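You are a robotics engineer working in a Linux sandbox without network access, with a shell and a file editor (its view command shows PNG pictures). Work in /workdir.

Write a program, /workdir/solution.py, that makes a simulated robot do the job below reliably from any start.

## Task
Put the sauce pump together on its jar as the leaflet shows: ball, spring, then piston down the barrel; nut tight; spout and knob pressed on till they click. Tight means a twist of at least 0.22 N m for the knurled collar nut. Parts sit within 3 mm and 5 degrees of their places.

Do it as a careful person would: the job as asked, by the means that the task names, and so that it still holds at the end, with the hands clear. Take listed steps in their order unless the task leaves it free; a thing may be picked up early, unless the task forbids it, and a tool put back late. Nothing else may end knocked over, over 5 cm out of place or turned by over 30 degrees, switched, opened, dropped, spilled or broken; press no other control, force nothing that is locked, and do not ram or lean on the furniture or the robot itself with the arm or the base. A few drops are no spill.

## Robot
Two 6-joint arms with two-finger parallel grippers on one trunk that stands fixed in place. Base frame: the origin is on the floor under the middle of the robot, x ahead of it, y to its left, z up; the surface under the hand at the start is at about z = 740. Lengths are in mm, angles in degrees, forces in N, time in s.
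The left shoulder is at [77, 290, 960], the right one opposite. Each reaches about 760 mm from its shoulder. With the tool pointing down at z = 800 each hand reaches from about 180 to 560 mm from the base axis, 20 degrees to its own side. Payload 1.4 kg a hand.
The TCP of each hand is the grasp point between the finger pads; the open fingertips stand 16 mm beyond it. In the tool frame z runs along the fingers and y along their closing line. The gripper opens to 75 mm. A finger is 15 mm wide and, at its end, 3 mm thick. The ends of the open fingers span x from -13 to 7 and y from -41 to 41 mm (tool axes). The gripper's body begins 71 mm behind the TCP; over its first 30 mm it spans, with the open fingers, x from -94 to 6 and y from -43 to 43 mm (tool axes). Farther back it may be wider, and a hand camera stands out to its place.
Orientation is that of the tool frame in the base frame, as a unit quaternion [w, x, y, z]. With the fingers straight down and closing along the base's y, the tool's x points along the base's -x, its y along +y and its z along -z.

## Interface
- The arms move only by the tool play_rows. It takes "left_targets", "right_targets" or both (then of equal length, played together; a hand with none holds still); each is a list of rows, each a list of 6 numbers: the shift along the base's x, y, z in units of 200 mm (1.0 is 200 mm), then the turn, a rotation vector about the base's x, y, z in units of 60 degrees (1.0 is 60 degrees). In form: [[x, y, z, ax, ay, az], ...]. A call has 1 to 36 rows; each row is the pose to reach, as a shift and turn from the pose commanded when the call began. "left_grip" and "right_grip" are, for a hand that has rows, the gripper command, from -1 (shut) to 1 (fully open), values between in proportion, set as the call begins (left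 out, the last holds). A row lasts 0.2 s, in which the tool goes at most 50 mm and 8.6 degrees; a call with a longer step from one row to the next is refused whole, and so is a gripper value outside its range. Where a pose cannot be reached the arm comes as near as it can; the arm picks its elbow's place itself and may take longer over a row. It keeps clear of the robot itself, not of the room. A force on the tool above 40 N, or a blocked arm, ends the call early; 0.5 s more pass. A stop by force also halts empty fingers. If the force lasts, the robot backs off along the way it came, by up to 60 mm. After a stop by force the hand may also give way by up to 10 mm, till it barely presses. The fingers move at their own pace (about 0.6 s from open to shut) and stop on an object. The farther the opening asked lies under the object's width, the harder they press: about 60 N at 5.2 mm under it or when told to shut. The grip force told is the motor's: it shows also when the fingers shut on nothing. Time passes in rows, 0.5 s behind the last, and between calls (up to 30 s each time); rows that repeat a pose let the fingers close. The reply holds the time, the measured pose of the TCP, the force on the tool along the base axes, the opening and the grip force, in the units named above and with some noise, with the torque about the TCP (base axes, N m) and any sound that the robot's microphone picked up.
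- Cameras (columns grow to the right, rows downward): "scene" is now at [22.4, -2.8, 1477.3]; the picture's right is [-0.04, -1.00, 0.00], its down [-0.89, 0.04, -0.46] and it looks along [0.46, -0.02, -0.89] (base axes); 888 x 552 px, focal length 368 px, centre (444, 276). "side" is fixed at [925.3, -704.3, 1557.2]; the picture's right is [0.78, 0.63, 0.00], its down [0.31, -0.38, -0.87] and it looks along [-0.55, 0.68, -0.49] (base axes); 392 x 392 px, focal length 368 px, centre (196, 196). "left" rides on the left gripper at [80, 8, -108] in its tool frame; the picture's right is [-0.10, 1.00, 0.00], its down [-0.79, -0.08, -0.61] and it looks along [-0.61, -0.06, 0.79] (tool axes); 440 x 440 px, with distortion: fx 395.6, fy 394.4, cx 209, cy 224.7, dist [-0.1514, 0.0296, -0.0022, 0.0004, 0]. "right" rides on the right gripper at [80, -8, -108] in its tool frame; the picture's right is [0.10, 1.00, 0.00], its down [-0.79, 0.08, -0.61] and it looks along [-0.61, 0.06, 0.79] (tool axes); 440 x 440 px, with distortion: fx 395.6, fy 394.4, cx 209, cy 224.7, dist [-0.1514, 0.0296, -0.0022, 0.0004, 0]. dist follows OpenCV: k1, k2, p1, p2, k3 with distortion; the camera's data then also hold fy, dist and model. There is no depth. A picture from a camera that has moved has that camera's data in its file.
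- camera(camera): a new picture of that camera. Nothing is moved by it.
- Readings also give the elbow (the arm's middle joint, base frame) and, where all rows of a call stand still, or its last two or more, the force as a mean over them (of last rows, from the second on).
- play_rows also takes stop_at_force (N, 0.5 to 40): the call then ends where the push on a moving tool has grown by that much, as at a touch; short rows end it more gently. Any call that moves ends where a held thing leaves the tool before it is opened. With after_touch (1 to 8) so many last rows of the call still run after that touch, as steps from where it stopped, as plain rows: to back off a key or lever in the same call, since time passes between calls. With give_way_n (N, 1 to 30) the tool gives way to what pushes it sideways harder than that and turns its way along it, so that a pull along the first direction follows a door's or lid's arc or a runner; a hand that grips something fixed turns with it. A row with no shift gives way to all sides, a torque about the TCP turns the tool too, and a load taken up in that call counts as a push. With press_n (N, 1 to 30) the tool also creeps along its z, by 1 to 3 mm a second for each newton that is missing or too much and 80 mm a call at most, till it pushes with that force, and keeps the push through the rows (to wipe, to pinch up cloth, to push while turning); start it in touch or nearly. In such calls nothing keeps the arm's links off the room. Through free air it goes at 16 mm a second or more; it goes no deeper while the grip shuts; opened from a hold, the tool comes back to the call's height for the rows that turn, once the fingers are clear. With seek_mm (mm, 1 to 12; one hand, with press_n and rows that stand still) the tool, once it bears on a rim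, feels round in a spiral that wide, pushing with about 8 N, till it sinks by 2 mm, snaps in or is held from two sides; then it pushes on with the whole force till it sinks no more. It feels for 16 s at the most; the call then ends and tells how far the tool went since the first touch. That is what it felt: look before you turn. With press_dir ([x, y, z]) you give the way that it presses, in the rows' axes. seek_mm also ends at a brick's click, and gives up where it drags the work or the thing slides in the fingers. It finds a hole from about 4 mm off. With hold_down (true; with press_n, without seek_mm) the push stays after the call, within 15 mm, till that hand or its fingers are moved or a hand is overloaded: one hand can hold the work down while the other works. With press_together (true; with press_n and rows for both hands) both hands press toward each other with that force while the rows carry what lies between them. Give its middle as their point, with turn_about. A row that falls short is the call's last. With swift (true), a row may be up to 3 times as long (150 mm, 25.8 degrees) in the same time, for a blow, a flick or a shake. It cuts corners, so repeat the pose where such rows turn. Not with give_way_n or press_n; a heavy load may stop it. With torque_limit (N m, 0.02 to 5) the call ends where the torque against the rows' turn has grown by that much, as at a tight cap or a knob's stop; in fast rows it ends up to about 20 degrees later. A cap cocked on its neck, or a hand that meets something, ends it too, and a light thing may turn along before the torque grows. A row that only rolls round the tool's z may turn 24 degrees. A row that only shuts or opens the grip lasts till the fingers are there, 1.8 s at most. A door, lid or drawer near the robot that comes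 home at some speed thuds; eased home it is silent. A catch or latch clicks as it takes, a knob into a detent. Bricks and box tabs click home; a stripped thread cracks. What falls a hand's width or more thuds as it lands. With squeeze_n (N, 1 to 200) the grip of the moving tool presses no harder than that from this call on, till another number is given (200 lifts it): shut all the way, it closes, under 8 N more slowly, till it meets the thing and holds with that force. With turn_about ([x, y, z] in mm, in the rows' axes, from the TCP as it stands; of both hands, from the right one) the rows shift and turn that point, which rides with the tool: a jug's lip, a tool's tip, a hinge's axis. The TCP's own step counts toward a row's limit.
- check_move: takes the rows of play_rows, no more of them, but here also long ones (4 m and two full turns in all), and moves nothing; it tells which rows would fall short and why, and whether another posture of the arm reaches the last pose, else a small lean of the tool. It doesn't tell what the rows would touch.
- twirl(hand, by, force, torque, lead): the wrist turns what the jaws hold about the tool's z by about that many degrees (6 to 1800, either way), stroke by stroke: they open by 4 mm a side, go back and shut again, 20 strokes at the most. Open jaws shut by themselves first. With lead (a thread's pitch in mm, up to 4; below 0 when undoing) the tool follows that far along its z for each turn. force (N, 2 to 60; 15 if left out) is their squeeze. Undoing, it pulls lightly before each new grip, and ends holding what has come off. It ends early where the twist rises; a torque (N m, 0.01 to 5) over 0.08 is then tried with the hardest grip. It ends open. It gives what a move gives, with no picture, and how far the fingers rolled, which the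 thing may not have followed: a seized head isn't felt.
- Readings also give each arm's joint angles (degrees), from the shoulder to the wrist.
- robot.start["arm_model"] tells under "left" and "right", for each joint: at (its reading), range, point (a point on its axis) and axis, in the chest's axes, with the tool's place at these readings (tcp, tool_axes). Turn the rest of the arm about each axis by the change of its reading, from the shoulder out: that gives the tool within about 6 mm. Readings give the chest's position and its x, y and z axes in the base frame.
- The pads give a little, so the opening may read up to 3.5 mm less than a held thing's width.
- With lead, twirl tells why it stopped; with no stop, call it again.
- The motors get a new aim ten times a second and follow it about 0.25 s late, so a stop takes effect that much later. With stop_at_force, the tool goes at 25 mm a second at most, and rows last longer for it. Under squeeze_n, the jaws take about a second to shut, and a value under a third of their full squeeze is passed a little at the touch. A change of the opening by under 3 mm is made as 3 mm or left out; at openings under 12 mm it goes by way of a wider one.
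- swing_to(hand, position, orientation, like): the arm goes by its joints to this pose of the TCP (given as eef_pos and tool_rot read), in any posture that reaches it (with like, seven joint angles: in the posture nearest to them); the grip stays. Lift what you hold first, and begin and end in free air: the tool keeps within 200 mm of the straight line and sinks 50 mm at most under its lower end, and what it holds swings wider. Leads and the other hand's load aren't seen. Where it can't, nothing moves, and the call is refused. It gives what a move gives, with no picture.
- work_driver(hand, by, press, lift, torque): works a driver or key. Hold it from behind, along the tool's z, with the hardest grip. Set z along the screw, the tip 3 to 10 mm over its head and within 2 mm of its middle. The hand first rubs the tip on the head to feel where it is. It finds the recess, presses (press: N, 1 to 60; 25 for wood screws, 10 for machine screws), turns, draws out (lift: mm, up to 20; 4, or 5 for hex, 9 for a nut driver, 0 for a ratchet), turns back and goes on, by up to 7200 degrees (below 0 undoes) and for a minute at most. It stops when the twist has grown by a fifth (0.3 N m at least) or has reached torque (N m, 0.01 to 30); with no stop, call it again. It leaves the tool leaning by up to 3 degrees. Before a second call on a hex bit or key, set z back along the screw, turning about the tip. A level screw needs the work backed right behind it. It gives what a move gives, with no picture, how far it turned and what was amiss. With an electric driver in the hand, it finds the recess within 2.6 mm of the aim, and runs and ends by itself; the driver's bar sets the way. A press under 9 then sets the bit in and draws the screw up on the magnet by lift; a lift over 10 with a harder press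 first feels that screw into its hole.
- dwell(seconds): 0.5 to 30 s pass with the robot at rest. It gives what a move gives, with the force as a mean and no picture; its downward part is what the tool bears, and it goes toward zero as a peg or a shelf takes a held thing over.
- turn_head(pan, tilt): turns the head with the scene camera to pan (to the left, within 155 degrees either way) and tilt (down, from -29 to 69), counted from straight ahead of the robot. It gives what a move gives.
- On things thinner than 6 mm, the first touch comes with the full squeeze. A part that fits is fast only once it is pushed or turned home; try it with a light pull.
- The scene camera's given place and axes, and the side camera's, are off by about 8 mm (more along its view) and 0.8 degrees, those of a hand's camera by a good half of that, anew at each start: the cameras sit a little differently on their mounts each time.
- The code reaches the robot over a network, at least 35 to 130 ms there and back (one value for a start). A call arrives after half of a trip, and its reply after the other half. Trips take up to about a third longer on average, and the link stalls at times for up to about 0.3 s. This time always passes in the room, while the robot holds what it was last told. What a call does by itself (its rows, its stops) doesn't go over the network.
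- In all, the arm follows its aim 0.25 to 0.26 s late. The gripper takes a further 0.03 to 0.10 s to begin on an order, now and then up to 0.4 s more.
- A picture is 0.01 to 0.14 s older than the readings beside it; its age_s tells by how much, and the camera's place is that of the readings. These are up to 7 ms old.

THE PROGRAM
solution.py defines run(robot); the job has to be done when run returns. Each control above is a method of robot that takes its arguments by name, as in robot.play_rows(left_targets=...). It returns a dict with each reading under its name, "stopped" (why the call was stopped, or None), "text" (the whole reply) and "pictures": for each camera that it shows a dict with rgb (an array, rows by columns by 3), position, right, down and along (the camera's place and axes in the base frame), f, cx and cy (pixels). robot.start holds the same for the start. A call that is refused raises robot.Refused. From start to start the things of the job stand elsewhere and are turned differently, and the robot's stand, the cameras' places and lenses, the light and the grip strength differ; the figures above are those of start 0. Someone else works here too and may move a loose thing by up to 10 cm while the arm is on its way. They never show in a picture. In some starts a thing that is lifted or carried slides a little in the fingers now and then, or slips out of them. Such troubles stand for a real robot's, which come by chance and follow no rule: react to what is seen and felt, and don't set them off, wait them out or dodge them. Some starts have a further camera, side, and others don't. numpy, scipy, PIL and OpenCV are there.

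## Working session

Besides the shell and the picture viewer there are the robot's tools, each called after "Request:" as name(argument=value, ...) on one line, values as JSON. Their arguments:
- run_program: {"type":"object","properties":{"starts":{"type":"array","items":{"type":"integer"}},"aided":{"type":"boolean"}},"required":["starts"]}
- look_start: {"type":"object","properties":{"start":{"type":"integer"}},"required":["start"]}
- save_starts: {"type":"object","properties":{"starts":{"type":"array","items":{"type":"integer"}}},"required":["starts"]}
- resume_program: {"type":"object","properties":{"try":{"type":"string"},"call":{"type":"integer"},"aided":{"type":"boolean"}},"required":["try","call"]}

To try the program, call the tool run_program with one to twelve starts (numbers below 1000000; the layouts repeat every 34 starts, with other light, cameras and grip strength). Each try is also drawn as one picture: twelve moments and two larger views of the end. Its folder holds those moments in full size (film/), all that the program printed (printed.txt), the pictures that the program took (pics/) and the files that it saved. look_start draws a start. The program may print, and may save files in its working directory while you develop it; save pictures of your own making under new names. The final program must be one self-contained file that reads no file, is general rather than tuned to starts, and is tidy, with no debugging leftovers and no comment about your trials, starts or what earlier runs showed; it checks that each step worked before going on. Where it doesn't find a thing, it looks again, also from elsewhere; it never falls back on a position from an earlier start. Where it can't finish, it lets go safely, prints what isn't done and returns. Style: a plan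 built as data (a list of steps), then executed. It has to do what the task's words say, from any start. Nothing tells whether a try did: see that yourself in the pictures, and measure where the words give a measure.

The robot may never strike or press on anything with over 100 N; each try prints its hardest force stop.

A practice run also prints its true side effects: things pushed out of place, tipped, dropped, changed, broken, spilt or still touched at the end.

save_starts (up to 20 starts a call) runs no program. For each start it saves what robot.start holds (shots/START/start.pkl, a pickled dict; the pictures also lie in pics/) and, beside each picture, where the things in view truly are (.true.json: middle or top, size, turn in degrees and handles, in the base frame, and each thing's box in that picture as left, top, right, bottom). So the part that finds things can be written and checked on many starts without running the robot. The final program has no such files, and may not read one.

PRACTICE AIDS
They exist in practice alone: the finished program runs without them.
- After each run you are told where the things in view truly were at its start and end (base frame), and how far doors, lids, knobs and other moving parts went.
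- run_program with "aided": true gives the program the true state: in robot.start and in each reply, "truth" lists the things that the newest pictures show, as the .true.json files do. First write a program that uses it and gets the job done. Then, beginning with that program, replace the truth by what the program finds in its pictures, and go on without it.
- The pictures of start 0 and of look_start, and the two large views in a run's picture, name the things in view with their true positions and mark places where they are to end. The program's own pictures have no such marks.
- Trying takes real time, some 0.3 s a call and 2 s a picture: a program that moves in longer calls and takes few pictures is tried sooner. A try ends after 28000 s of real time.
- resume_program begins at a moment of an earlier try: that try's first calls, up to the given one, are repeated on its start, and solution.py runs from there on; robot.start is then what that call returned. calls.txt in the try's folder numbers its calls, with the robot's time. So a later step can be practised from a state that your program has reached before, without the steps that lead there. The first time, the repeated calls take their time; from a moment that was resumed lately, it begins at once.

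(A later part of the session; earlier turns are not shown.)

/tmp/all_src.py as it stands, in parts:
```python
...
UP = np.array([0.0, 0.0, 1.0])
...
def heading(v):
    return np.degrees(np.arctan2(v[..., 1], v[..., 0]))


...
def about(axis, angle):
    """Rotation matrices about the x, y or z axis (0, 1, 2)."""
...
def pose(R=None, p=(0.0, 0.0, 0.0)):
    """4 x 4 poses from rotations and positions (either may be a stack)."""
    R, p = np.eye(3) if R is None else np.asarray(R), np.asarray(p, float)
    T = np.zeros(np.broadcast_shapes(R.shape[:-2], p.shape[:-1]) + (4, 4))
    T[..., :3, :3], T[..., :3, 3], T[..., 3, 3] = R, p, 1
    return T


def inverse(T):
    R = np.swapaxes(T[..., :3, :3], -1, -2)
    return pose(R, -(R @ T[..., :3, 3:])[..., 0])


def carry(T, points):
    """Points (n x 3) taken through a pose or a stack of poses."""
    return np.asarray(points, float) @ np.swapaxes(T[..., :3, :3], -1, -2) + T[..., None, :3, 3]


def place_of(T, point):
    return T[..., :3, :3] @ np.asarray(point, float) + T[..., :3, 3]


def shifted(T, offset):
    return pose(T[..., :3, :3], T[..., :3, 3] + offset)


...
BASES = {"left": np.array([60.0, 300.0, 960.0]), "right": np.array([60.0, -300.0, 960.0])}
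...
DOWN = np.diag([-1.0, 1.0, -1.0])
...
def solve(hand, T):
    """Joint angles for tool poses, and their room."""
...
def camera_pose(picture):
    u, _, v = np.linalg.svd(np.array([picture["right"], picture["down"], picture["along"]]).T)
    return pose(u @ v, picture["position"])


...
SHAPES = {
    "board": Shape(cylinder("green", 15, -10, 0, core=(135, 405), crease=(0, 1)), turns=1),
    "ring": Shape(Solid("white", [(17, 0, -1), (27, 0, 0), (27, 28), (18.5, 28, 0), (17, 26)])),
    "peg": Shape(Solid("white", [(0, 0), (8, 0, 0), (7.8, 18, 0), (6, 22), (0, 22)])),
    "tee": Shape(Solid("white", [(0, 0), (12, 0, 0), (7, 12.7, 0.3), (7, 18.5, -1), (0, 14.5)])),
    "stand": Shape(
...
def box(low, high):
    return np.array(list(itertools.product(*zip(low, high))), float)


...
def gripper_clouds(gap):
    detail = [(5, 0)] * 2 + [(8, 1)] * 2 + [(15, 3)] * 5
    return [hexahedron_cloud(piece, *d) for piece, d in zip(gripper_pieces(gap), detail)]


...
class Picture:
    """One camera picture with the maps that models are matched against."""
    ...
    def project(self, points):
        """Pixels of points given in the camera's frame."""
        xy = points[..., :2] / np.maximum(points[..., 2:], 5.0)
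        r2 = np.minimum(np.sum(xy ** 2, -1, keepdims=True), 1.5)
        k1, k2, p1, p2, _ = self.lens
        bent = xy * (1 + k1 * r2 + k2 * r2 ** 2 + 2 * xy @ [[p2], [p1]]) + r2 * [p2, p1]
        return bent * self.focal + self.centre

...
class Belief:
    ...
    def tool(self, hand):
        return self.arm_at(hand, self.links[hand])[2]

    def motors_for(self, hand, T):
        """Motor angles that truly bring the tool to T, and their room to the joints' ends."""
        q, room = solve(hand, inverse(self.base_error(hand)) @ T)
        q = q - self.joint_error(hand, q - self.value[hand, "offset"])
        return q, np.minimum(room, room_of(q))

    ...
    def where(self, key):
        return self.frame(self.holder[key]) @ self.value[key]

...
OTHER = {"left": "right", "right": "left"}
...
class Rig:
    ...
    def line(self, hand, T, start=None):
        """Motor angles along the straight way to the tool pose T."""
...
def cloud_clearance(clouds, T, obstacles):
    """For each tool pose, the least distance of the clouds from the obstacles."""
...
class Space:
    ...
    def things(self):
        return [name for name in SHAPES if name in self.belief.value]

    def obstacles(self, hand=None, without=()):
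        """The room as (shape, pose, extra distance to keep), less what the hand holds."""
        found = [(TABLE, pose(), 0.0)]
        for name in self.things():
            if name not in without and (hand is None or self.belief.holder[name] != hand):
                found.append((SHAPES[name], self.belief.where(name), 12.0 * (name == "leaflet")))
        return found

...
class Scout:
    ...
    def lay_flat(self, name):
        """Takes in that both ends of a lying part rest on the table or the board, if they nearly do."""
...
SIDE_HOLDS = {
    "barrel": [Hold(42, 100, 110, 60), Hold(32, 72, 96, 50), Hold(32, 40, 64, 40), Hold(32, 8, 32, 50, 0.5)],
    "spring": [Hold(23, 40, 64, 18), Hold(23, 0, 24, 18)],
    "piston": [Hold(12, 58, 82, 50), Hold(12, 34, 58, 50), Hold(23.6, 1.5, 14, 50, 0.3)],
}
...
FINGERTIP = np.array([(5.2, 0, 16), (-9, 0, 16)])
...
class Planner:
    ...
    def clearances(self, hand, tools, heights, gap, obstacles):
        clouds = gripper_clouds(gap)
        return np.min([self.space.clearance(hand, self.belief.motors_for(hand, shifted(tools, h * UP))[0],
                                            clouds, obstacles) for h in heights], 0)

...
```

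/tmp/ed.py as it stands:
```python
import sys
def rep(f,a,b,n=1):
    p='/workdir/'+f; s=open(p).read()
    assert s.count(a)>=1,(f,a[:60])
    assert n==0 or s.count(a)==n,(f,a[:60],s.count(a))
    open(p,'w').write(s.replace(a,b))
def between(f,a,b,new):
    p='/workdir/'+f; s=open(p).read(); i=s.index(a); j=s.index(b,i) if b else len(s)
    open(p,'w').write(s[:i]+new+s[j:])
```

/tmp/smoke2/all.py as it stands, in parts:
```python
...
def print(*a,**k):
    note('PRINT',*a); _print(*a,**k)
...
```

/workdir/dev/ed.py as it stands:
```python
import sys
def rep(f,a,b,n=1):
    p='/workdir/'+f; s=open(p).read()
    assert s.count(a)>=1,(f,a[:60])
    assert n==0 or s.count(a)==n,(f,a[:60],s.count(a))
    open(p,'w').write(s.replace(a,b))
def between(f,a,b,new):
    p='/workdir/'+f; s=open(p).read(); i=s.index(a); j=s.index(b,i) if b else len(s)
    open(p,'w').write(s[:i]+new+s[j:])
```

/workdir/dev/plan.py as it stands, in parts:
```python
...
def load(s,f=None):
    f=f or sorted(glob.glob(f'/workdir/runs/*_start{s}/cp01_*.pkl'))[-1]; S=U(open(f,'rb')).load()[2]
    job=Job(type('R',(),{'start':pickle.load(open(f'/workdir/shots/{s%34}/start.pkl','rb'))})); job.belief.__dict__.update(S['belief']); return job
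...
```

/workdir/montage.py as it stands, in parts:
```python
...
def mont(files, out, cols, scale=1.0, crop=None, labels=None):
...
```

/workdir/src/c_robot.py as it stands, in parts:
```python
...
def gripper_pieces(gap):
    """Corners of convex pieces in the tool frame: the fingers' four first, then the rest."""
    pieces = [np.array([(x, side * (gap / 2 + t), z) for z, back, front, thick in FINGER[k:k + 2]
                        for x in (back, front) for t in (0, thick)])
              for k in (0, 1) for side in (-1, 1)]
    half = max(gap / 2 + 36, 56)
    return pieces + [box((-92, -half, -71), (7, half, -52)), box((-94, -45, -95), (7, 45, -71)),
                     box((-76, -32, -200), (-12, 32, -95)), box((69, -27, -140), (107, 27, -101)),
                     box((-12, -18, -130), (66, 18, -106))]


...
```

```bash
cd /workdir && ls runs/025_start2 | head -30; ls runs/025_start2/film | head -30; ls runs/025_start2/pics | wc -l; cat montage.py
```

```text
calls.txt
cp01_41.pkl
cp02_73.pkl
cp03_111.pkl
cp04_150.pkl
cp05_183.pkl
cp06_226.pkl
cp07_256.pkl
cp08_296.pkl
cp09_370.pkl
cp10_409.pkl
cp11_453.pkl
cp12_460.pkl
film
film.png
log.txt
o001_scene.jpg
o002_left.jpg
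o003_left.jpg
o004_right.jpg
o005_right.jpg
o006_right.jpg
o007_right.jpg
o008_left.jpg
o009_left.jpg
o010_left.jpg
o011_left.jpg
o012_scene.jpg
o013_left.jpg
o014_left.jpg
00_0s.png
01_41s.png
02_88s.png
03_127s.png
04_197s.png
05_271s.png
06_386s.png
07_454s.png
08_566s.png
09_663s.png
10_775s.png
11_867s.png
236
import sys
from PIL import Image, ImageDraw
def mont(files, out, cols, scale=1.0, crop=None, labels=None):
    ims=[]
    for i,f in enumerate(files):
        im=Image.open(f).convert('RGB') if isinstance(f,str) else Image.fromarray(f)
        if crop: im=im.crop(crop)
        if scale!=1: im=im.resize((int(im.width*scale),int(im.height*scale)),Image.LANCZOS)
        d=ImageDraw.Draw(im); d.text((3,3),str(labels[i]) if labels else (f[-28:] if isinstance(f,str) else str(i)),fill=(255,255,0))
        ims.append(im)
    w=max(i.width for i in ims);h=max(i.height for i in ims)
    rows=(len(ims)+cols-1)//cols
    M=Image.new('RGB',(w*cols,h*rows))
    for k,im in enumerate(ims): M.paste(im,((k%cols)*w,(k//cols)*h))
    M.save(out)
```

```bash
cd /workdir && python3 - <<'EOF'
from montage import mont
import glob
fs=sorted(glob.glob('runs/025_start2/o*_right.jpg'))[8::4][:8]+sorted(glob.glob('runs/025_start11/o*_left.jpg'))[30::8][:4]
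mont(fs,'v/a.png',4,0.45)
EOF
```

```text
(no output)
```

View /workdir/v/a.png

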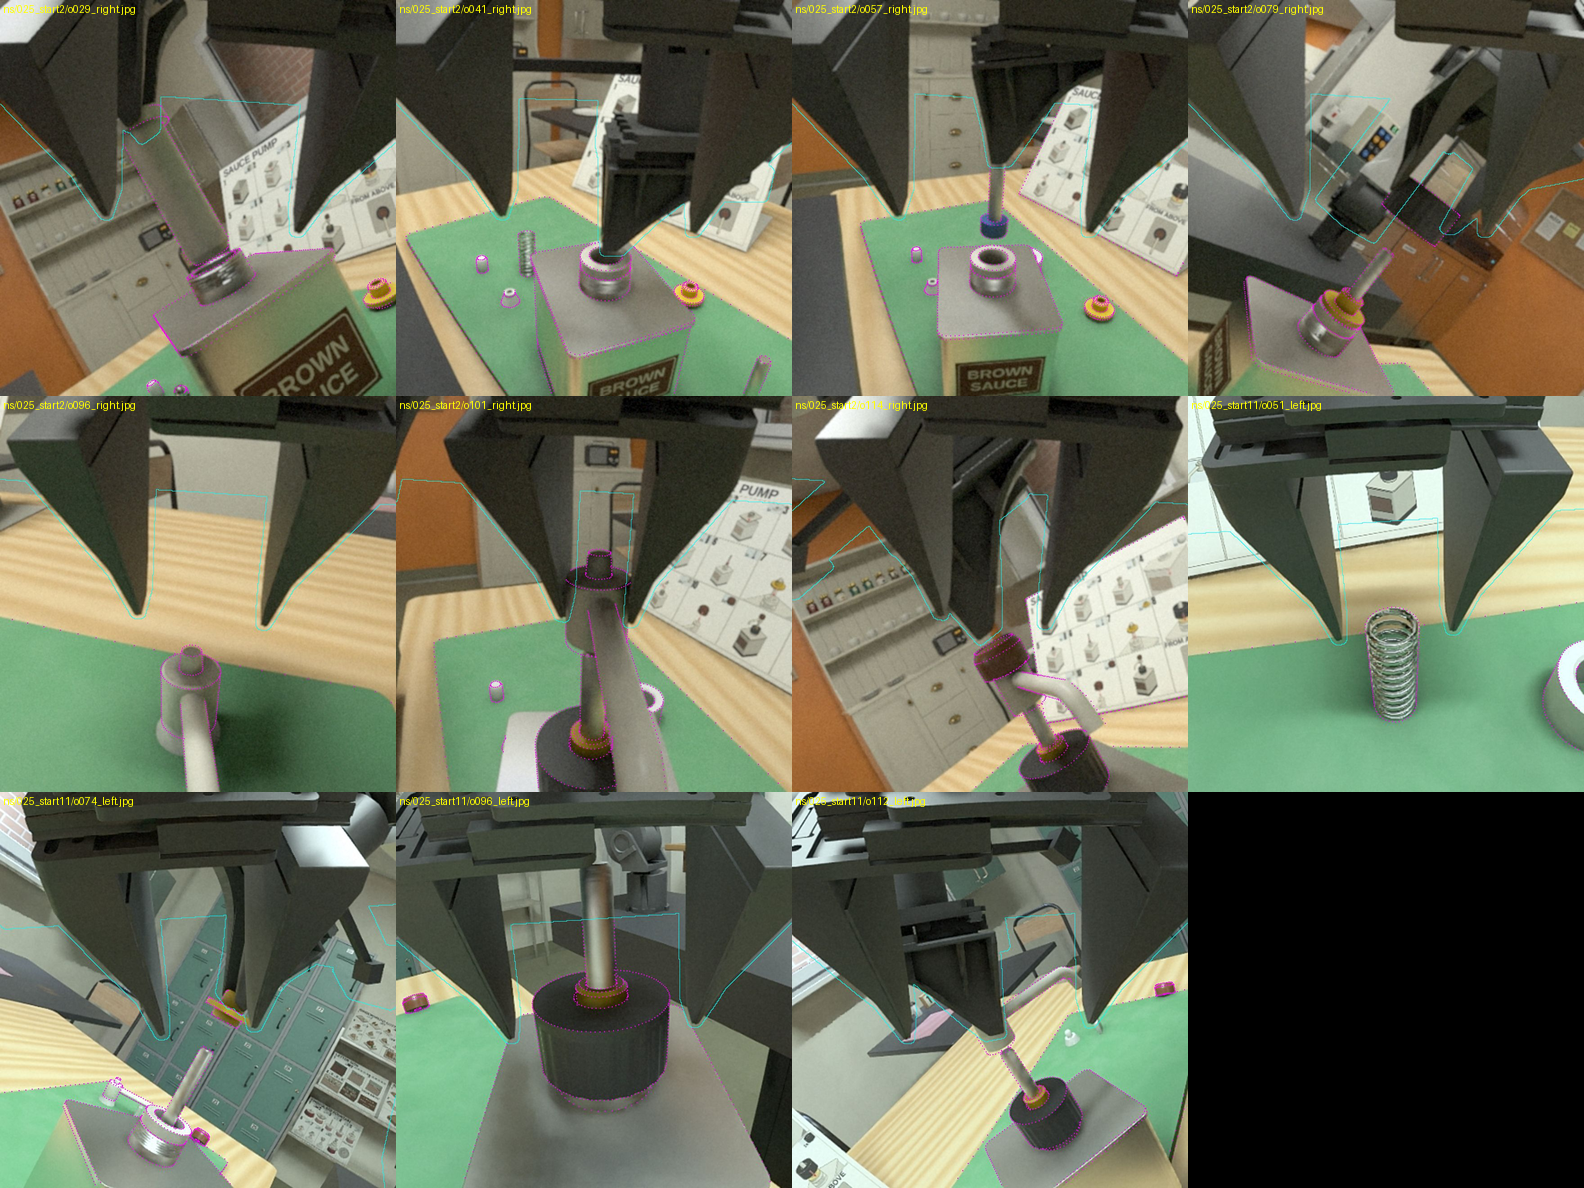

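```bash
cd /workdir && ls runs/025_start2/pics | tail -4; cat runs/025_start2/pics/$(ls runs/025_start2/pics | grep json | tail -1) | head -c 600; echo; tail -12 runs/025_start2/calls.txt | cut -c1-200; cat src/e_belief.py
```

```text
499_left.json
499_left.png
500_right.json
500_right.png
{"position": [167.4, -88.3, 1035.0], "right": [-0.7609, 0.4397, 0.4771], "down": [0.3417, -0.3536, 0.8707], "along": [0.5516, 0.8257, 0.1188], "f": 395.6, "cx": 209.0, "cy": 224.7, "fy": 394.4, "dist": [-0.1514, 0.0296, -0.0022, 0.0004, 0], "model": "radial", "age_s": 0.032}
449 848.4 s play_rows
450 849.4 s play_rows
451 851.1 s play_rows
452 851.2 s camera
453 852.0 s camera
454 853.3 s check_move
455 855.6 s play_rows
456 858.2 s play_rows
457 860.9 s play_rows
458 861.0 s check_move
459 865.7 s play_rows
460 866.8 s play_rows
# ---------------------------------------------------------------- the estimate

MOUNT_TURN = {"left": [-28.46, -31.36, 91.77], "right": [-30.575, -27.726, 81.12]}
JOINT_OFFSETS = np.array([0.5, 0.5, 0.45, 3.0, 2.2, 1.8])
FLEX = np.array([0.0, 0.04, 0.045, 0.55, 0.82, 0.0])        # degrees per N m
FLEX_SPREAD = np.array([0.0, 0.015, 0.015, 0.2, 0.15, 0.0])
BACKLASH = np.array([0.14, 0.0, 0.0, 0.0, 0.02, 0.06])
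PLAY = np.array([0.07, 0.03, 0.04, 0.09, 0.09, 0.08])
BASE_ERROR = np.array([0.0, 0.0, 0.0, 0.0, -1.0, 0.0])
# The readings are trimmed to be about right at the fingertips, so an offset in
# the wrist comes with a contrary one of the arm's base.
TRIM = np.zeros((6, 6))
TRIM[[0, 2, 1, 5], [3, 3, 4, 4]] = 4.2, -0.65, -0.8, -0.3
FIT_NOISE = np.diag(np.square([0.12] * 3 + [0.08] * 3))


def spread_of(xy, z, tilt, spin):
    return np.diag(np.square([xy, xy, z, tilt, tilt, spin]).astype(float))


def moved_to(origin, point):
    """Restates a nudge about origin as one about point."""
    return np.block([[np.eye(3), -skew(point - origin) * RAD], [np.zeros((3, 3)), np.eye(3)]])


def in_axes(R):
    """Restates a nudge given in the axes R in their parent's axes."""
    return np.kron(np.eye(2), R)


class Belief:
    """Kalman filter over blocks of six numbers: joint errors, camera mounts, things' poses.

    A thing's pose is given in the frame of its holder: a tool, another thing or the base.
    """

    def __init__(self, start):
        self.keys, self.value, self.holder = [], {}, {}
        self.P = np.zeros((0, 0))
        self.motors, self.links, self.nominal_mount = {}, {}, {}
        for hand in BASES:
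            tool = reading_pose(start, hand)
            self.motors[hand] = self.links[hand] = solve(hand, tool)[0]
            camera = inverse(tool) @ camera_pose(start["pictures"][hand])
            self.nominal_mount[hand] = pose(rot(MOUNT_TURN[hand]), camera[:3, 3])
            self.put((hand, "offset"), np.zeros(6), np.diag(JOINT_OFFSETS ** 2))
            follows = np.zeros((6, len(self.P)))
            follows[:, self.span((hand, "offset"))] = TRIM
            self.put((hand, "base"), BASE_ERROR, spread_of(3, 2.5, 0.45, 0.05), follows=follows)
            self.put((hand, "flex"), FLEX.copy(), np.diag(FLEX_SPREAD ** 2))
            self.put((hand, "play"), np.zeros(6), np.diag(PLAY ** 2))
            axes = in_axes(rot(MOUNT_TURN[hand]))
            self.put(hand, self.nominal_mount[hand], axes @ spread_of(3, 6, 0.4, 0.4) @ axes.T, hand)
            self.put(hand + " fingers", pose(), spread_of(0.25, 0.25, 0.05, 0.05), hand)

    def span(self, key):
        i = 6 * self.keys.index(key)
        return slice(i, i + 6)

    def put(self, key, value, spread, holder=None, follows=None):
        """Sets a block afresh; its error is follows @ (the state's error) plus spread."""
        if key not in self.keys:
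            self.keys.append(key)
            self.P = np.pad(self.P, (0, 6))
        H = np.zeros((6, len(self.P)))
        if follows is not None:
            H[:, :follows.shape[1]] = follows
        rows, own = H @ self.P, H @ self.P @ H.T + spread
        s = self.span(key)
        self.P[s], self.P[:, s] = rows, rows.T
        self.P[s, s] = own
        self.value[key], self.holder[key] = value, holder

    def loosen(self, key, spread):
        s = self.span(key)
        self.P[s, s] += spread

    def follow(self, hand, tool_reading, via=()):
        """Takes in a new reading of an arm that went by way of the motor angles via."""
        motors = solve(hand, tool_reading)[0]
        for q in [*via, motors]:
            self.links[hand] = np.clip(self.links[hand], q - BACKLASH, q + BACKLASH)
        keep = np.exp(-np.abs(motors - self.motors[hand]).sum() / 40)
        self.motors[hand] = motors
        follows = np.zeros((6, len(self.P)))
        follows[:, self.span((hand, "play"))] = keep * np.eye(6)
        self.put((hand, "play"), keep * self.value[hand, "play"],
                 (1 - keep ** 2) * np.diag(PLAY ** 2), follows=follows)

    def joint_error(self, hand, q):
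        return (self.value[hand, "offset"] + self.value[hand, "play"]
                + self.value[hand, "flex"] * gravity_torques(hand, q))

    def base_error(self, hand):
        return nudged(pose(p=BASES[hand]), self.value[hand, "base"]) @ pose(p=-BASES[hand])

    def arm_at(self, hand, motors):
        """Points on the joints, their axes and the tool's pose, as they truly are."""
        points, axes, T = chain(hand, motors + self.joint_error(hand, motors))
        G = self.base_error(hand)
        return carry(G, points), axes @ G[:3, :3].T, G @ T

    def tool(self, hand):
        return self.arm_at(hand, self.links[hand])[2]

    def motors_for(self, hand, T):
        """Motor angles that truly bring the tool to T, and their room to the joints' ends."""
        q, room = solve(hand, inverse(self.base_error(hand)) @ T)
        q = q - self.joint_error(hand, q - self.value[hand, "offset"])
        return q, np.minimum(room, room_of(q))

    def frame(self, holder):
        if holder is None:
            return pose()
        return self.tool(holder) if holder in BASES else self.where(holder)

    def where(self, key):
        return self.frame(self.holder[key]) @ self.value[key]

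    def arm_jacobian(self, hand, point):
        points, axes, _ = self.arm_at(hand, self.links[hand])
        J = np.vstack([np.cross(axes, point - points).T * RAD, axes.T])
        H = np.zeros((6, len(self.P)))
        H[:, self.span((hand, "offset"))] = H[:, self.span((hand, "play"))] = J
        H[:, self.span((hand, "flex"))] = J * gravity_torques(hand, self.links[hand])
        H[:, self.span((hand, "base"))] = moved_to(BASES[hand], point)
        return H

    def frame_jacobian(self, holder, point):
        if holder is None:
            return np.zeros((6, len(self.P)))
        return self.arm_jacobian(holder, point) if holder in BASES else self.jacobian(holder, point)

    def jacobian(self, key, point):
        """How the state's error nudges a thing, in base axes and about point."""
        H, F = self.frame_jacobian(self.holder[key], point), self.frame(self.holder[key])
        H[:, self.span(key)] = moved_to((F @ self.value[key])[:3, 3], point) @ in_axes(F[:3, :3])
        return H

    def relative(self, key, frame):
        """A thing's pose in the frame of another, and how the state's error nudges it there."""
        T, F = self.where(key), self.where(frame)
        H = in_axes(F[:3, :3].T) @ (self.jacobian(key, T[:3, 3]) - self.jacobian(frame, T[:3, 3]))
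        return inverse(F) @ T, H

    def place(self, key, T, spread, like=None, holder=None):
        """Believes a thing to be at T (base frame), as surely as the thing like, plus spread."""
        H = self.frame_jacobian(None, T[:3, 3]) if like is None else self.jacobian(like, T[:3, 3])
        F = self.frame(holder)
        axes = in_axes(F[:3, :3].T)
        self.put(key, inverse(F) @ T, axes @ spread @ axes.T, holder,
                 axes @ (H - self.frame_jacobian(holder, T[:3, 3])))

    def forget(self, key):
        self.value.pop(key, None)

    def update(self, H, shift, information, noise):
        """A fit moved the quantity H @ state by shift, from a prior widened by noise."""
        S = H @ self.P @ H.T + noise
        gain = self.P @ H.T @ np.linalg.inv(S)
        after = np.linalg.inv(np.linalg.inv(S) + information)
        self.P -= gain @ (S - after) @ gain.T
        self._shift(gain @ shift)

    def insist(self, H, residual, sigma):
        """Takes in that H @ (the state's error) is residual, give or take sigma."""
        gain = self.P @ H.T @ np.linalg.inv(H @ self.P @ H.T + np.diag(np.square(sigma)))
        self.P -= gain @ H @ self.P
        self._shift(gain @ residual)

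    def _shift(self, deltas):
        self.P = (self.P + self.P.T) / 2
        for key, delta in zip(self.keys, deltas.reshape(-1, 6)):
            if key in self.value:
                value = self.value[key]
                self.value[key] = value + delta if value.ndim == 1 else nudged(value, delta)
```

```bash
cd /workdir && cat > dev/camshape.py <<'EOF'
import sys
sys.argv=sys.argv[:1]
exec(open('/workdir/dev/plan.py').read())
import json
from PIL import Image
out=[]
for s in (2,7,11,33):
    d=f'/workdir/runs/025_start{s}'; job=load(s,sorted(glob.glob(d+'/cp10*'))[0]); b=job.belief
    fs=sorted(glob.glob(d+'/pics/*.json')); calls={int(l.split()[0]):l.split()[-1] for l in open(d+'/calls.txt') if l[0].isdigit()}
    items=[(int(os.path.basename(f).split('_')[0]),os.path.basename(f).split('_')[1][:-5],f) for f in fs]
    for (i,h,f),(j,k,g) in zip(items,items[1:]):
        if j!=i+1 or {h,k}!={'left','right'}: continue
        D={h:json.load(open(f)),k:json.load(open(g))}; F={h:f,k:g}
        for c in D: b.links[c]=b.motors[c]=solve(c,camera_pose(D[c])@inverse(b.nominal_mount[c]))[0]
        for c in D:
            o=OTHER[c]; X=inverse(b.where(c))@b.tool(o); p=place_of(X,b.value[o][:3,3])
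            if p[2]>60 and max(abs(p[:2]/p[2]))<.45: out.append((p[2],s,c,F[c],D[c],X,b.value[o].copy()))
out.sort(key=lambda r:r[0]); ims=[];seen=[]
for z,s,c,f,D,X,M in out:
    if any(abs(z-a)<6 and s==bb for a,bb in seen): continue
    seen.append((z,s))
    D['rgb']=np.array(Image.open(f[:-4]+'png').convert('RGB')); pic=Picture(c,D,None); K=5
    im=cv2.resize((255*(D['rgb']/255)**.6).astype(np.uint8),None,fx=K,fy=K,interpolation=cv2.INTER_CUBIC)
    def draw(T,lo,hi,col):
        P=pic.project(carry(T,box(lo,hi)))
        for a in range(8):
            for bit in(1,2,4):
                if not a&bit: cv2.line(im,tuple(((P[a]+.5)*K).astype(int).tolist()),tuple(((P[a|bit]+.5)*K).astype(int).tolist()),col,1)
    draw(X,(69,-27,-140),(107,27,-101),(0,255,255)); draw(X,(-12,-18,-130),(66,18,-106),(0,255,255)); draw(X@M,(-14,-14,-28),(14,14,0),(255,0,0))
    u=pic.project(place_of(X,[60,0,-118])[None])[0]; r=int(85*395/z*K)
    ims.append(cv2.resize(cv2.getRectSubPix(im,(2*r,2*r),tuple((u*K).tolist())),(500,500),interpolation=cv2.INTER_AREA)[::-1,::-1].copy())
    if len(ims)==9: break
print(len(out),[round(a) for a,_ in seen]); mont(ims,'/workdir/v/a.png',3)
EOF
python3 dev/camshape.py
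```

```text
47 [227, 230, 237, 251, 268, 276, 282, 294, 340]
```

View /workdir/v/a.png

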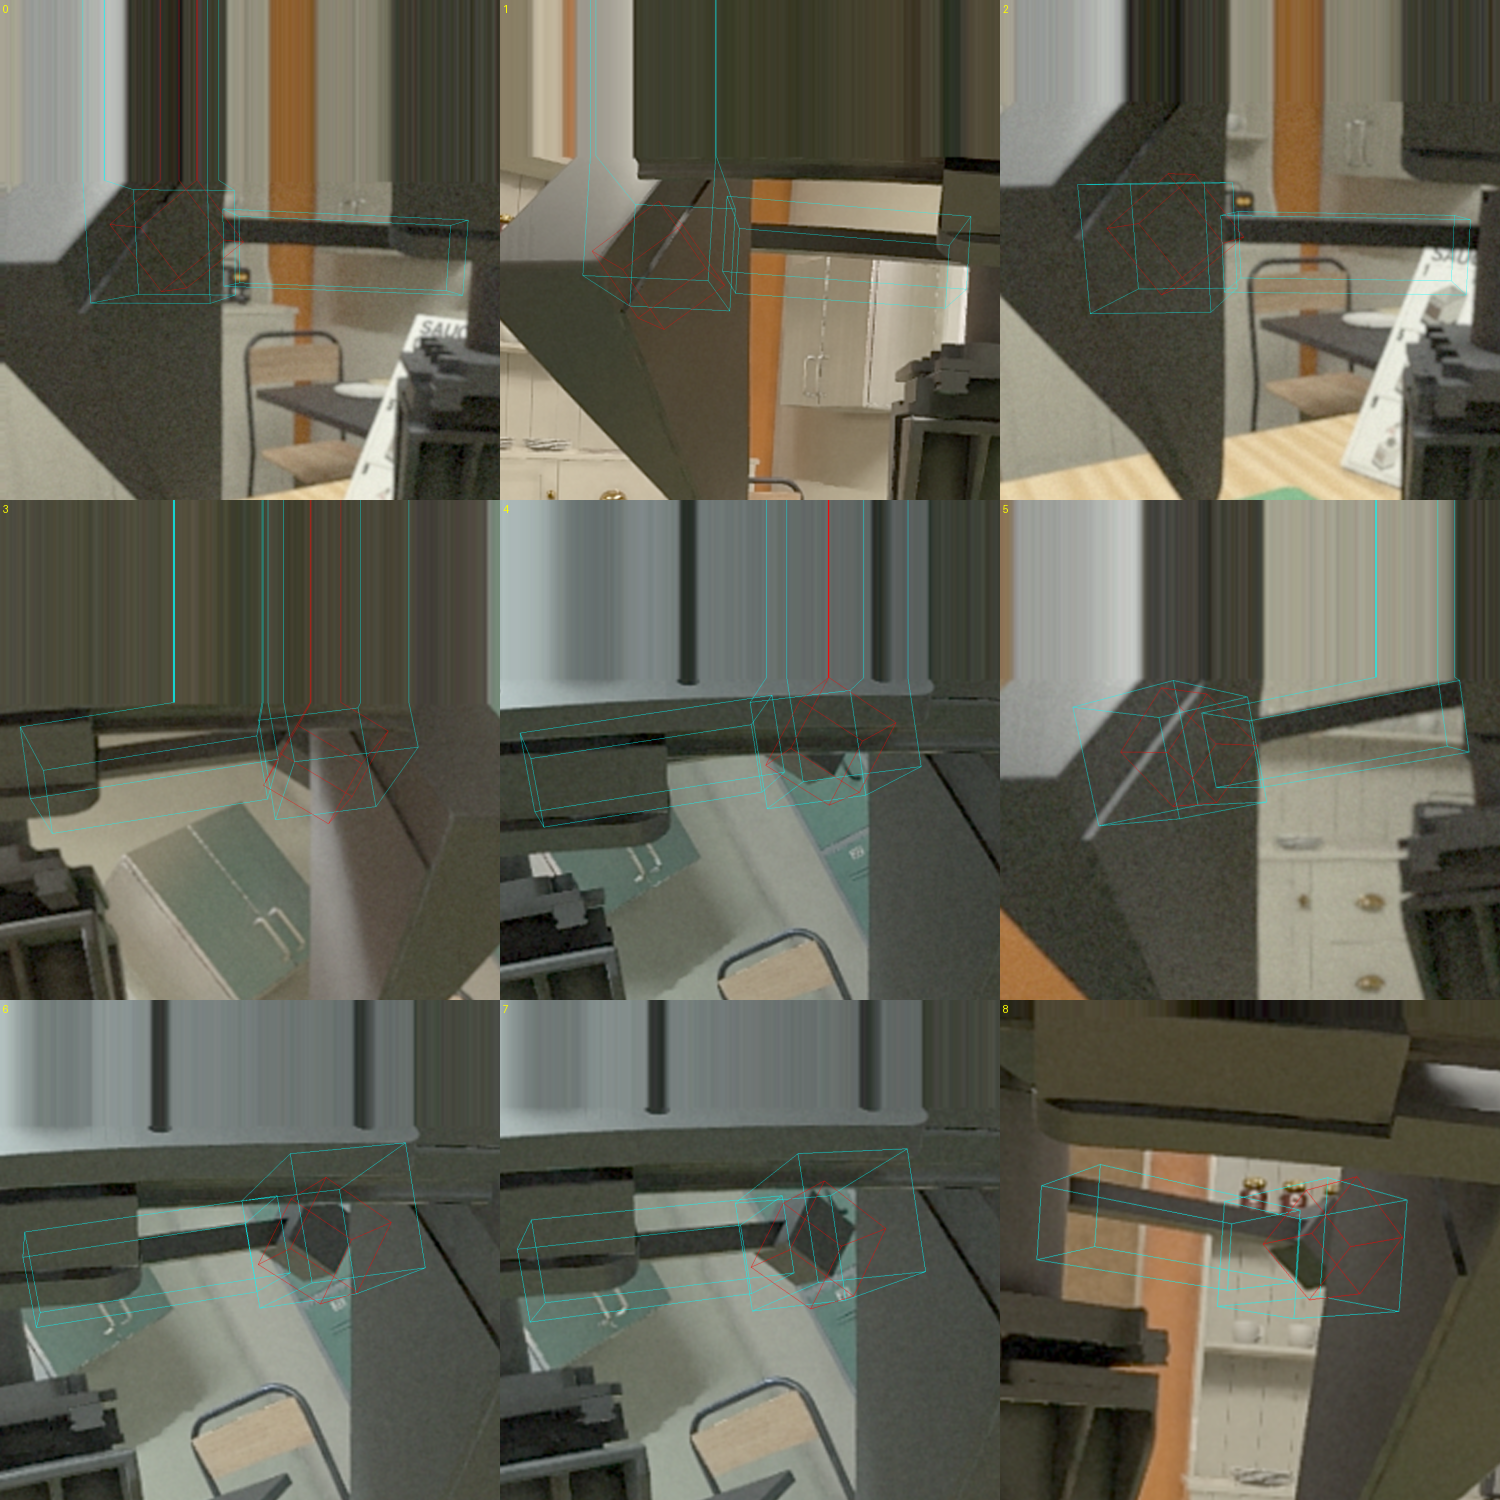

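```bash
cd /workdir && python3 - <<'EOF'
exec(open('dev/ed.py').read())
rep('src/c_robot.py','''    return pieces + [box((-92, -half, -71), (7, half, -52)), box((-94, -45, -95), (7, 45, -71)),
                     box((-76, -32, -200), (-12, 32, -95)), box((69, -27, -140), (107, 27, -101)),
                     box((-12, -18, -130), (66, 18, -106))]''','''    camera = carry(pose(about(1, -37.7), (80, 0, -108)), box((-13, -21, -26), (13, 21, 0)))
    return pieces + [box((-92, -half, -71), (7, half, -52)), box((-94, -45, -95), (7, 45, -71)),
                     box((-76, -32, -200), (-12, 32, -95)), camera, box((-12, -12, -130), (80, 12, -116))]''')
EOF
cat > dev/why2.py <<'EOF'
import sys
A=sys.argv[1:]; sys.argv=sys.argv[:1]
exec(open('/workdir/dev/plan.py').read())
rs=np.random.RandomState(0)
for a in A:
    s,n=a.split(':'); s=int(s); job=load(s); b=job.belief; job.scout.lay_flat(n); T=b.where(n); pl=job.planner
    print('S',s,n,'jar',b.where('jar')[:2,3].round())
    obs=job.space.obstacles(without=(n,))+[(SHAPES[n],T,0.)]; names=['table']+[x for x in job.space.things() if x!=n]+['own']
    for dmax in (0,12,25):
      for hold in SIDE_HOLDS[n]:
        def tools(x):  # lean, spin, delta, depth, along
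            R=about(1,-x[:,0])@DOWN; side=np.sign(x[:,0]); tip=(FINGERTIP@np.swapaxes(R,1,2)); k=np.argmax(tip[:,:,0]*side[:,None],1); tp=tip[np.arange(len(x)),k]; mid=tip.mean(1)
            G=pose(R,np.c_[side*x[:,3]-tp[:,0],0*side,-(0.5*tp[:,2]+.5*mid[:,2])+ (R[:,2,2]*4)])
            return T@pose(about(2,x[:,1]+heading(T[2,:3])),np.outer(x[:,4],UP))@pose(about(0,x[:,2]))@G
        def score(x,h):
            t=tools(x); room=np.min([b.motors_for(h,shifted(t,z*UP))[1] for z in (0,30)],0); sc=np.minimum(room,0)-10+np.minimum(room,2); ok=room>2
            if ok.any(): sc[ok]=pl.clearances(h,t[ok],[0,14],hold.width+12+dmax*.4,obs)
            return sc
        best=(-99,)
        for h in BASES:
            N=500; sg=rs.choice([-1,1],N); lo=np.array([35,-45,-dmax,4,hold.low+4]); hi=np.array([145,45,dmax,7,hold.high-4.])
            u=rs.uniform(lo,hi,(N,5)); mk=lambda u,sg: np.c_[u[:,0]*sg,u[:,1]+180*(sg>0),u[:,2:]]
            sc=score(mk(u,sg),h)
            for it in range(5):
                e=np.argsort(-sc)[:12]; u=np.vstack([u[e],np.clip(np.repeat(u[e],10,0)+rs.randn(120,5)*(hi-lo)*.12*.7**it,lo,hi)]); sg=np.r_[sg[e],np.repeat(sg[e],10)]; sc=score(mk(u,sg),h)
            i=sc.argmax()
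            if sc[i]>best[0]: best=(sc[i],h,mk(u,sg)[i])
        if best[0]>-3:
            t=tools(best[2][None]); per=[pl.clearances(best[1],t,[0,14],hold.width+12+dmax*.4,[o])[0] for o in obs]; k=np.argsort(per)[:2]
            print('  d%d hold %d: %.1f'%(dmax,hold.low,best[0]),best[1],best[2].round(),'room %.0f'%b.motors_for(best[1],t)[1][0],[(names[j],float(round(per[j],1))) for j in k],flush=True)
EOF
(python3 dev/why2.py 13:piston 16:piston 18:spring > v/w1.txt &  python3 dev/why2.py 32:piston 30:piston > v/w2.txt; wait); cat v/w1.txt v/w2.txt
```

```text
S 13 piston jar [355.  46.]
  d0 hold 58: 2.6 right [-111.   -0.    0.    4.   62.] room 21 [('table', 2.6), ('own', 4.7)]
  d0 hold 34: 4.3 right [-105.   -0.    0.    4.   52.] room 23 [('table', 4.3), ('own', 4.7)]
  d0 hold 1: 4.7 right [121. 186.   0.   6.   6.] room 5 [('own', 4.7), ('table', 7.8)]
  d12 hold 58: 2.6 right [-109.   -2.   10.    4.   62.] room 18 [('table', 2.6), ('own', 4.9)]
  d12 hold 34: 5.1 right [-103.    1.  -10.    4.   44.] room 25 [('own', 5.1), ('table', 5.1)]
  d12 hold 1: 7.1 right [124. 185.   0.   5.   6.] room 4 [('own', 7.1), ('table', 8.6)]
  d25 hold 58: 1.7 right [-109.   -2.   15.    5.   63.] room 17 [('table', 1.7), ('own', 5.9)]
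  d25 hold 34: 4.7 right [-106.    0.    1.    4.   49.] room 21 [('table', 4.7), ('jar', 6.9)]
  d25 hold 1: 9.2 right [117. 183.  -2.   5.   8.] room 4 [('table', 9.2), ('own', 9.6)]
S 16 piston jar [447.  22.]
  d0 hold 58: -2.3 right [137. 189.   0.   4.  64.] room 14 [('jar', -2.3), ('table', 1.2)]
  d0 hold 34: -2.5 right [138. 182.   0.   5.  46.] room 16 [('jar', -2.5), ('table', 3.6)]
  d0 hold 1: -1.2 left [118. 170.   0.   6.   7.] room 10 [('jar', -1.2), ('table', 2.4)]
  d12 hold 58: -0.7 left [137. 187.   9.   6.  66.] room 7 [('jar', -0.7), ('table', -0.7)]
  d12 hold 34: -0.8 right [134. 193.   9.   4.  40.] room 17 [('jar', -0.8), ('table', 1.9)]
  d12 hold 1: -0.1 left [124. 180.   9.   4.   6.] room 14 [('jar', -0.1), ('own', 6.2)]
  d25 hold 58: 0.0 right [131. 185. -25.   5.  72.] room 4 [('table', 0.0), ('jar', 0.8)]
  d25 hold 34: 1.2 right [124. 192. -25.   4.  38.] room 12 [('table', 1.2), ('jar', 1.2)]
  d25 hold 1: 2.2 right [114. 192. -25.   4.   9.] room 5 [('table', 2.2), ('jar', 2.2)]
S 18 spring jar [403. -90.]
  d0 hold 0: 4.8 left [137. 181.   0.   5.   9.] room 15 [('own', 4.8), ('table', 5.2)]
  d12 hold 0: 6.0 left [130. 180.   9.   4.   7.] room 10 [('own', 6.0), ('table', 6.1)]
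  d25 hold 40: 4.9 left [138. 182.  22.   4.  50.] room 3 [('own', 4.9), ('ring', 4.9)]
  d25 hold 0: 6.1 left [136. 181. -12.   4.  11.] room 5 [('table', 6.1), ('ring', 7.1)]
S 32 piston jar [476.  53.]
  d0 hold 34: 2.2 left [144. 191.   0.   4.  38.] room 33 [('table', 2.2), ('leaflet', 2.2)]
  d0 hold 1: 0.4 left [119. 204.   0.   5.   9.] room 9 [('leaflet', 0.4), ('jar', 0.7)]
  d12 hold 34: 0.4 left [145. 193.  -0.   4.  39.] room 33 [('leaflet', 0.4), ('table', 0.9)]
  d12 hold 1: -0.6 left [119. 205.  -1.   5.   6.] room 9 [('leaflet', -0.6), ('jar', -0.5)]
  d25 hold 34: -0.9 left [144. 190.  -7.   4.  41.] room 31 [('leaflet', -0.9), ('jar', -0.9)]
  d25 hold 1: -3.0 left [119. 204.  -5.   5.   6.] room 10 [('leaflet', -3.0), ('jar', -2.5)]
S 30 piston jar [451.  80.]
  d0 hold 34: 0.5 right [142. 196.   0.   4.  42.] room 3 [('board', 0.5), ('table', 1.3)]
  d0 hold 1: 4.7 right [136. 189.   0.   4.   6.] room 6 [('own', 4.7), ('table', 4.8)]
  d12 hold 34: 0.3 right [142. 197.  -1.   4.  38.] room 6 [('board', 0.3), ('table', 0.6)]
  d12 hold 1: 6.7 right [138. 179.  -6.   5.   8.] room 4 [('own', 6.7), ('table', 7.0)]
  d25 hold 34: -1.0 right [143. 198.   2.   4.  42.] room 5 [('bush', -1.0), ('table', -0.8)]
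  d25 hold 1: 7.9 right [141. 179.  -7.   4.   9.] room 11 [('table', 7.9), ('own', 9.0)]
```

```bash
cd /workdir && python3 - <<'EOF'
exec(open('dev/ed.py').read())
rep('dev/why2.py','for dmax in (0,12,25):','for dmax in (0,35,50):')
rep('dev/why2.py','hold.width+12+dmax*.4','hold.width+12+dmax*.45',0)
rep('dev/why2.py',"N=500;","N=1500;")
rep('dev/why2.py',"for j in k],flush=True)","for j in k],[int(cloud_clearance([c],t,[obs[k[0]]])[0]) for c in gripper_clouds(hold.width+12+dmax*.45)],flush=True)")
EOF
(python3 dev/why2.py 16:piston  > v/w1.txt &  python3 dev/why2.py 32:piston > v/w2.txt; wait); cat v/w1.txt v/w2.txt
```

```text
S 16 piston jar [447.  22.]
  d0 hold 58: -2.3 right [136. 191.   0.   5.  62.] room 15 [('jar', -2.3), ('table', 0.3)] [25, 25, 25, 25, 25, 25, 24, 0, -2]
  d0 hold 34: -2.3 right [137. 187.   0.   4.  45.] room 19 [('jar', -2.3), ('table', 3.1)] [25, 25, 25, 25, 25, 20, 7, 0, -2]
  d0 hold 1: -1.2 left [119. 172.   0.   6.   8.] room 9 [('jar', -1.2), ('table', 3.1)] [25, 25, 25, 25, 15, 6, 15, 1, -1]
  d35 hold 58: 3.0 right [134. 177. -33.   4.  64.] room 8 [('table', 3.0), ('own', 4.9)] [3, 3, 22, 22, 25, 25, 25, 25, 25]
  d35 hold 34: 4.3 right [130. 177. -34.   4.  43.] room 8 [('own', 4.3), ('table', 4.8)] [4, 5, 22, 4, 25, 25, 25, 25, 25]
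  d35 hold 1: 2.4 right [116. 190. -30.   4.   8.] room 8 [('table', 2.4), ('jar', 2.4)] [2, 12, 23, 25, 25, 25, 25, 25, 25]
  d50 hold 58: 3.4 right [138. 176. -38.   4.  62.] room 14 [('table', 3.4), ('own', 5.7)] [3, 3, 22, 22, 25, 25, 25, 25, 25]
  d50 hold 34: 4.7 right [130. 177. -38.   4.  47.] room 6 [('table', 4.7), ('own', 5.4)] [4, 5, 25, 25, 25, 25, 25, 25, 25]
  d50 hold 1: 1.6 right [115. 190. -27.   4.   8.] room 5 [('jar', 1.6), ('table', 1.6)] [25, 25, 25, 17, 2, 9, 25, 4, 1]
S 32 piston jar [476.  53.]
  d0 hold 34: 1.3 left [145. 193.   0.   4.  43.] room 32 [('table', 1.3), ('leaflet', 1.5)] [1, 7, 16, 23, 25, 25, 25, 13, 25]
  d0 hold 1: 0.8 left [117. 205.   0.   5.   7.] room 5 [('jar', 0.8), ('table', 1.0)] [25, 25, 22, 25, 8, 1, 5, 8, 0]
  d35 hold 34: -2.6 left [131. 200.   0.   4.  38.] room 19 [('table', -2.6), ('leaflet', -2.2)] [-2, 12, 16, 25, 25, 25, 25, 25, 25]
  d50 hold 1: -2.3 left [142. 172. -50.   6.   8.] room 19 [('jar', -2.3), ('board', 2.9)] [25, 25, 25, 25, 25, 9, 0, 1, -2]
```

```bash
cd /workdir && grep -E "piston" runs/024_start13/log.txt | cut -c1-200; grep -nE "^\[(17[4-9]|18[0-9]|19[0-9]|20[0-9])\]" runs/025_start7/log.txt | cut -c1-170 | head -40;  grep -E "^\[(24[0-9]|25[0-9]|26[0-9]|27[0-9])\]" runs/025_start33/log.txt | cut -c1-170 | head -40
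```

```text
[6] find piston 1 0.76: 0.87/0.69/0.75
[6] pic 1 scene piston 0.87/0
[54] find piston 1 0.57: 0.86/0.79/1.00
[54] pic 14 left piston 0.79/3
[57] pic 15 left piston 0.83/28
[57] sure piston [203.3 146.3 747.8] 102.84
[60] pic 16 left jar 0.93/3 board 0.92/2 ring 0.91/1 barrel 0.76/1 piston 0.90/12 tee 0.87/1 peg 0.89/0
[63] TRUTH piston [205.0, 146.0, 748.0] [726.0, 770.0] yaw 94.0 tilt 97 belief [203.7 145.8 747.1] 755.67 -4.06 101.37
171:[174] pic 48 scene board 0.93/0 piston 0.83/0 tee 0.88/1 peg 0.89/0 spring 0.69/1
172:[174] == spring left 3.31 lean 58.0 w 23 to barrel
173:[179] pic 49 left spring 0.69/4
174:[181] pic 50 left !spring 0.54/1
175:[181] PRINT put the spring down the barrel: the spring is not where it was
176:[184] pic 51 scene board 0.92/0 ring 0.91/0 piston 0.89/0 tee 0.89/1 peg 0.89/0 leaflet 0.94/1
177:[191] pic 52 scene !jar 0.86/34 lid 0.92/0 board 0.94/0 nut 0.92/0 ring 0.90/0 barrel 0.89/7 bush 0.86/1 spout 0.87/1 piston 0.90/0 knob 0.89/1 tee 0.88/1 peg 0.90/0 
178:[192] pic 53 scene !jar 0.87/36 lid 0.92/0 board 0.94/0 nut 0.92/0 ring 0.91/0 barrel 0.89/6 bush 0.87/1 spout 0.86/1 piston 0.90/0 knob 0.88/1 tee 0.88/1 peg 0.89/0 
179:[192] find spring 4 0.84: 0.88/0.99/1.00
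180:[192] pic 53 scene spring 0.88/1
181:[196] pic 54 left board 0.78/0 ring 0.92/0
182:[196] find spring 3 0.86: 0.89/0.96/1.00
183:[196] pic 54 left spring 0.89/0
184:[200] pic 55 left board 0.88/1 ring 0.93/0
185:[200] pic 55 left spring 0.90/4
186:[200] sure spring [579.2 345.9 751.5] 90.86
187:[200] == spring left 3.01 lean 58.0 w 23 to barrel
188:[204] pic 56 left spring 0.69/1
189:[206] pic 57 left spring 0.57/1
190:[207] at grasp spring [-0.4 -0.1  0.4 -0.  -0.  -0.1]
191:[208] gap 22.4 15.4
[243] pic 63 right jar 0.91/7 nut 0.91/1 bush 0.90/1
[243] pic 63 right piston 0.75/5
[243] sure piston [405.4 -55.4 760.6] 96.27
[244] pic 64 scene jar 0.86/4 lid 0.92/1 board 0.94/0 ring 0.91/0 barrel 0.83/5 bush 0.86/2 spout 0.89/1 piston 0.83/2 knob 0.88/0 tee 0.88/1 peg 0.89/1 leaflet 0.94/0
[244] == piston left 3.38 lean 76.0 w 12 to barrel
[252] pic 65 left board 0.83/3 nut 0.93/2 bush 0.89/2 !piston 0.82/28
[252] PRINT put the piston down the barrel: the piston is not where it was
[255] pic 66 scene jar 0.83/2 lid 0.90/1 board 0.92/0 nut 0.90/0 barrel 0.88/4 bush 0.84/3 spout 0.86/1 knob 0.88/0 leaflet 0.93/1
[260] pic 67 scene jar 0.86/3 lid 0.92/1 board 0.94/0 nut 0.91/0 ring 0.91/0 barrel 0.86/5 bush 0.84/2 spout 0.85/1 knob 0.88/0 tee 0.88/1 peg 0.89/1 leaflet 0.94/0
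[261] pic 68 scene jar 0.86/3 lid 0.92/1 board 0.94/0 nut 0.91/0 ring 0.91/0 barrel 0.86/4 bush 0.84/2 spout 0.85/1 knob 0.88/0 tee 0.88/1 peg 0.89/1 leaflet 0.94/0
[261] find piston 1 0.81: 0.89/0.83/1.00
[261] pic 68 scene piston 0.66/6
[264] pic 69 right jar 0.90/3 board 0.80/0 nut 0.88/6 bush 0.89/0
[264] find piston 2 0.84: 0.88/0.94/1.00
[264] pic 69 right piston 0.88/0
[267] pic 70 right jar 0.92/1 lid 0.74/5 board 0.84/1 nut 0.91/1 bush 0.90/2
[267] pic 70 right piston 0.85/15
[267] sure piston [407.  -54.8 759. ] 95.58
[267] == piston left 3.46 lean 76.0 w 12 to barrel
[275] pic 71 left board 0.84/1 nut 0.93/2 bush 0.89/2 piston 0.77/4
[277] pic 72 left board 0.80/0 nut 0.93/4 bush 0.85/2 piston 0.80/2
```

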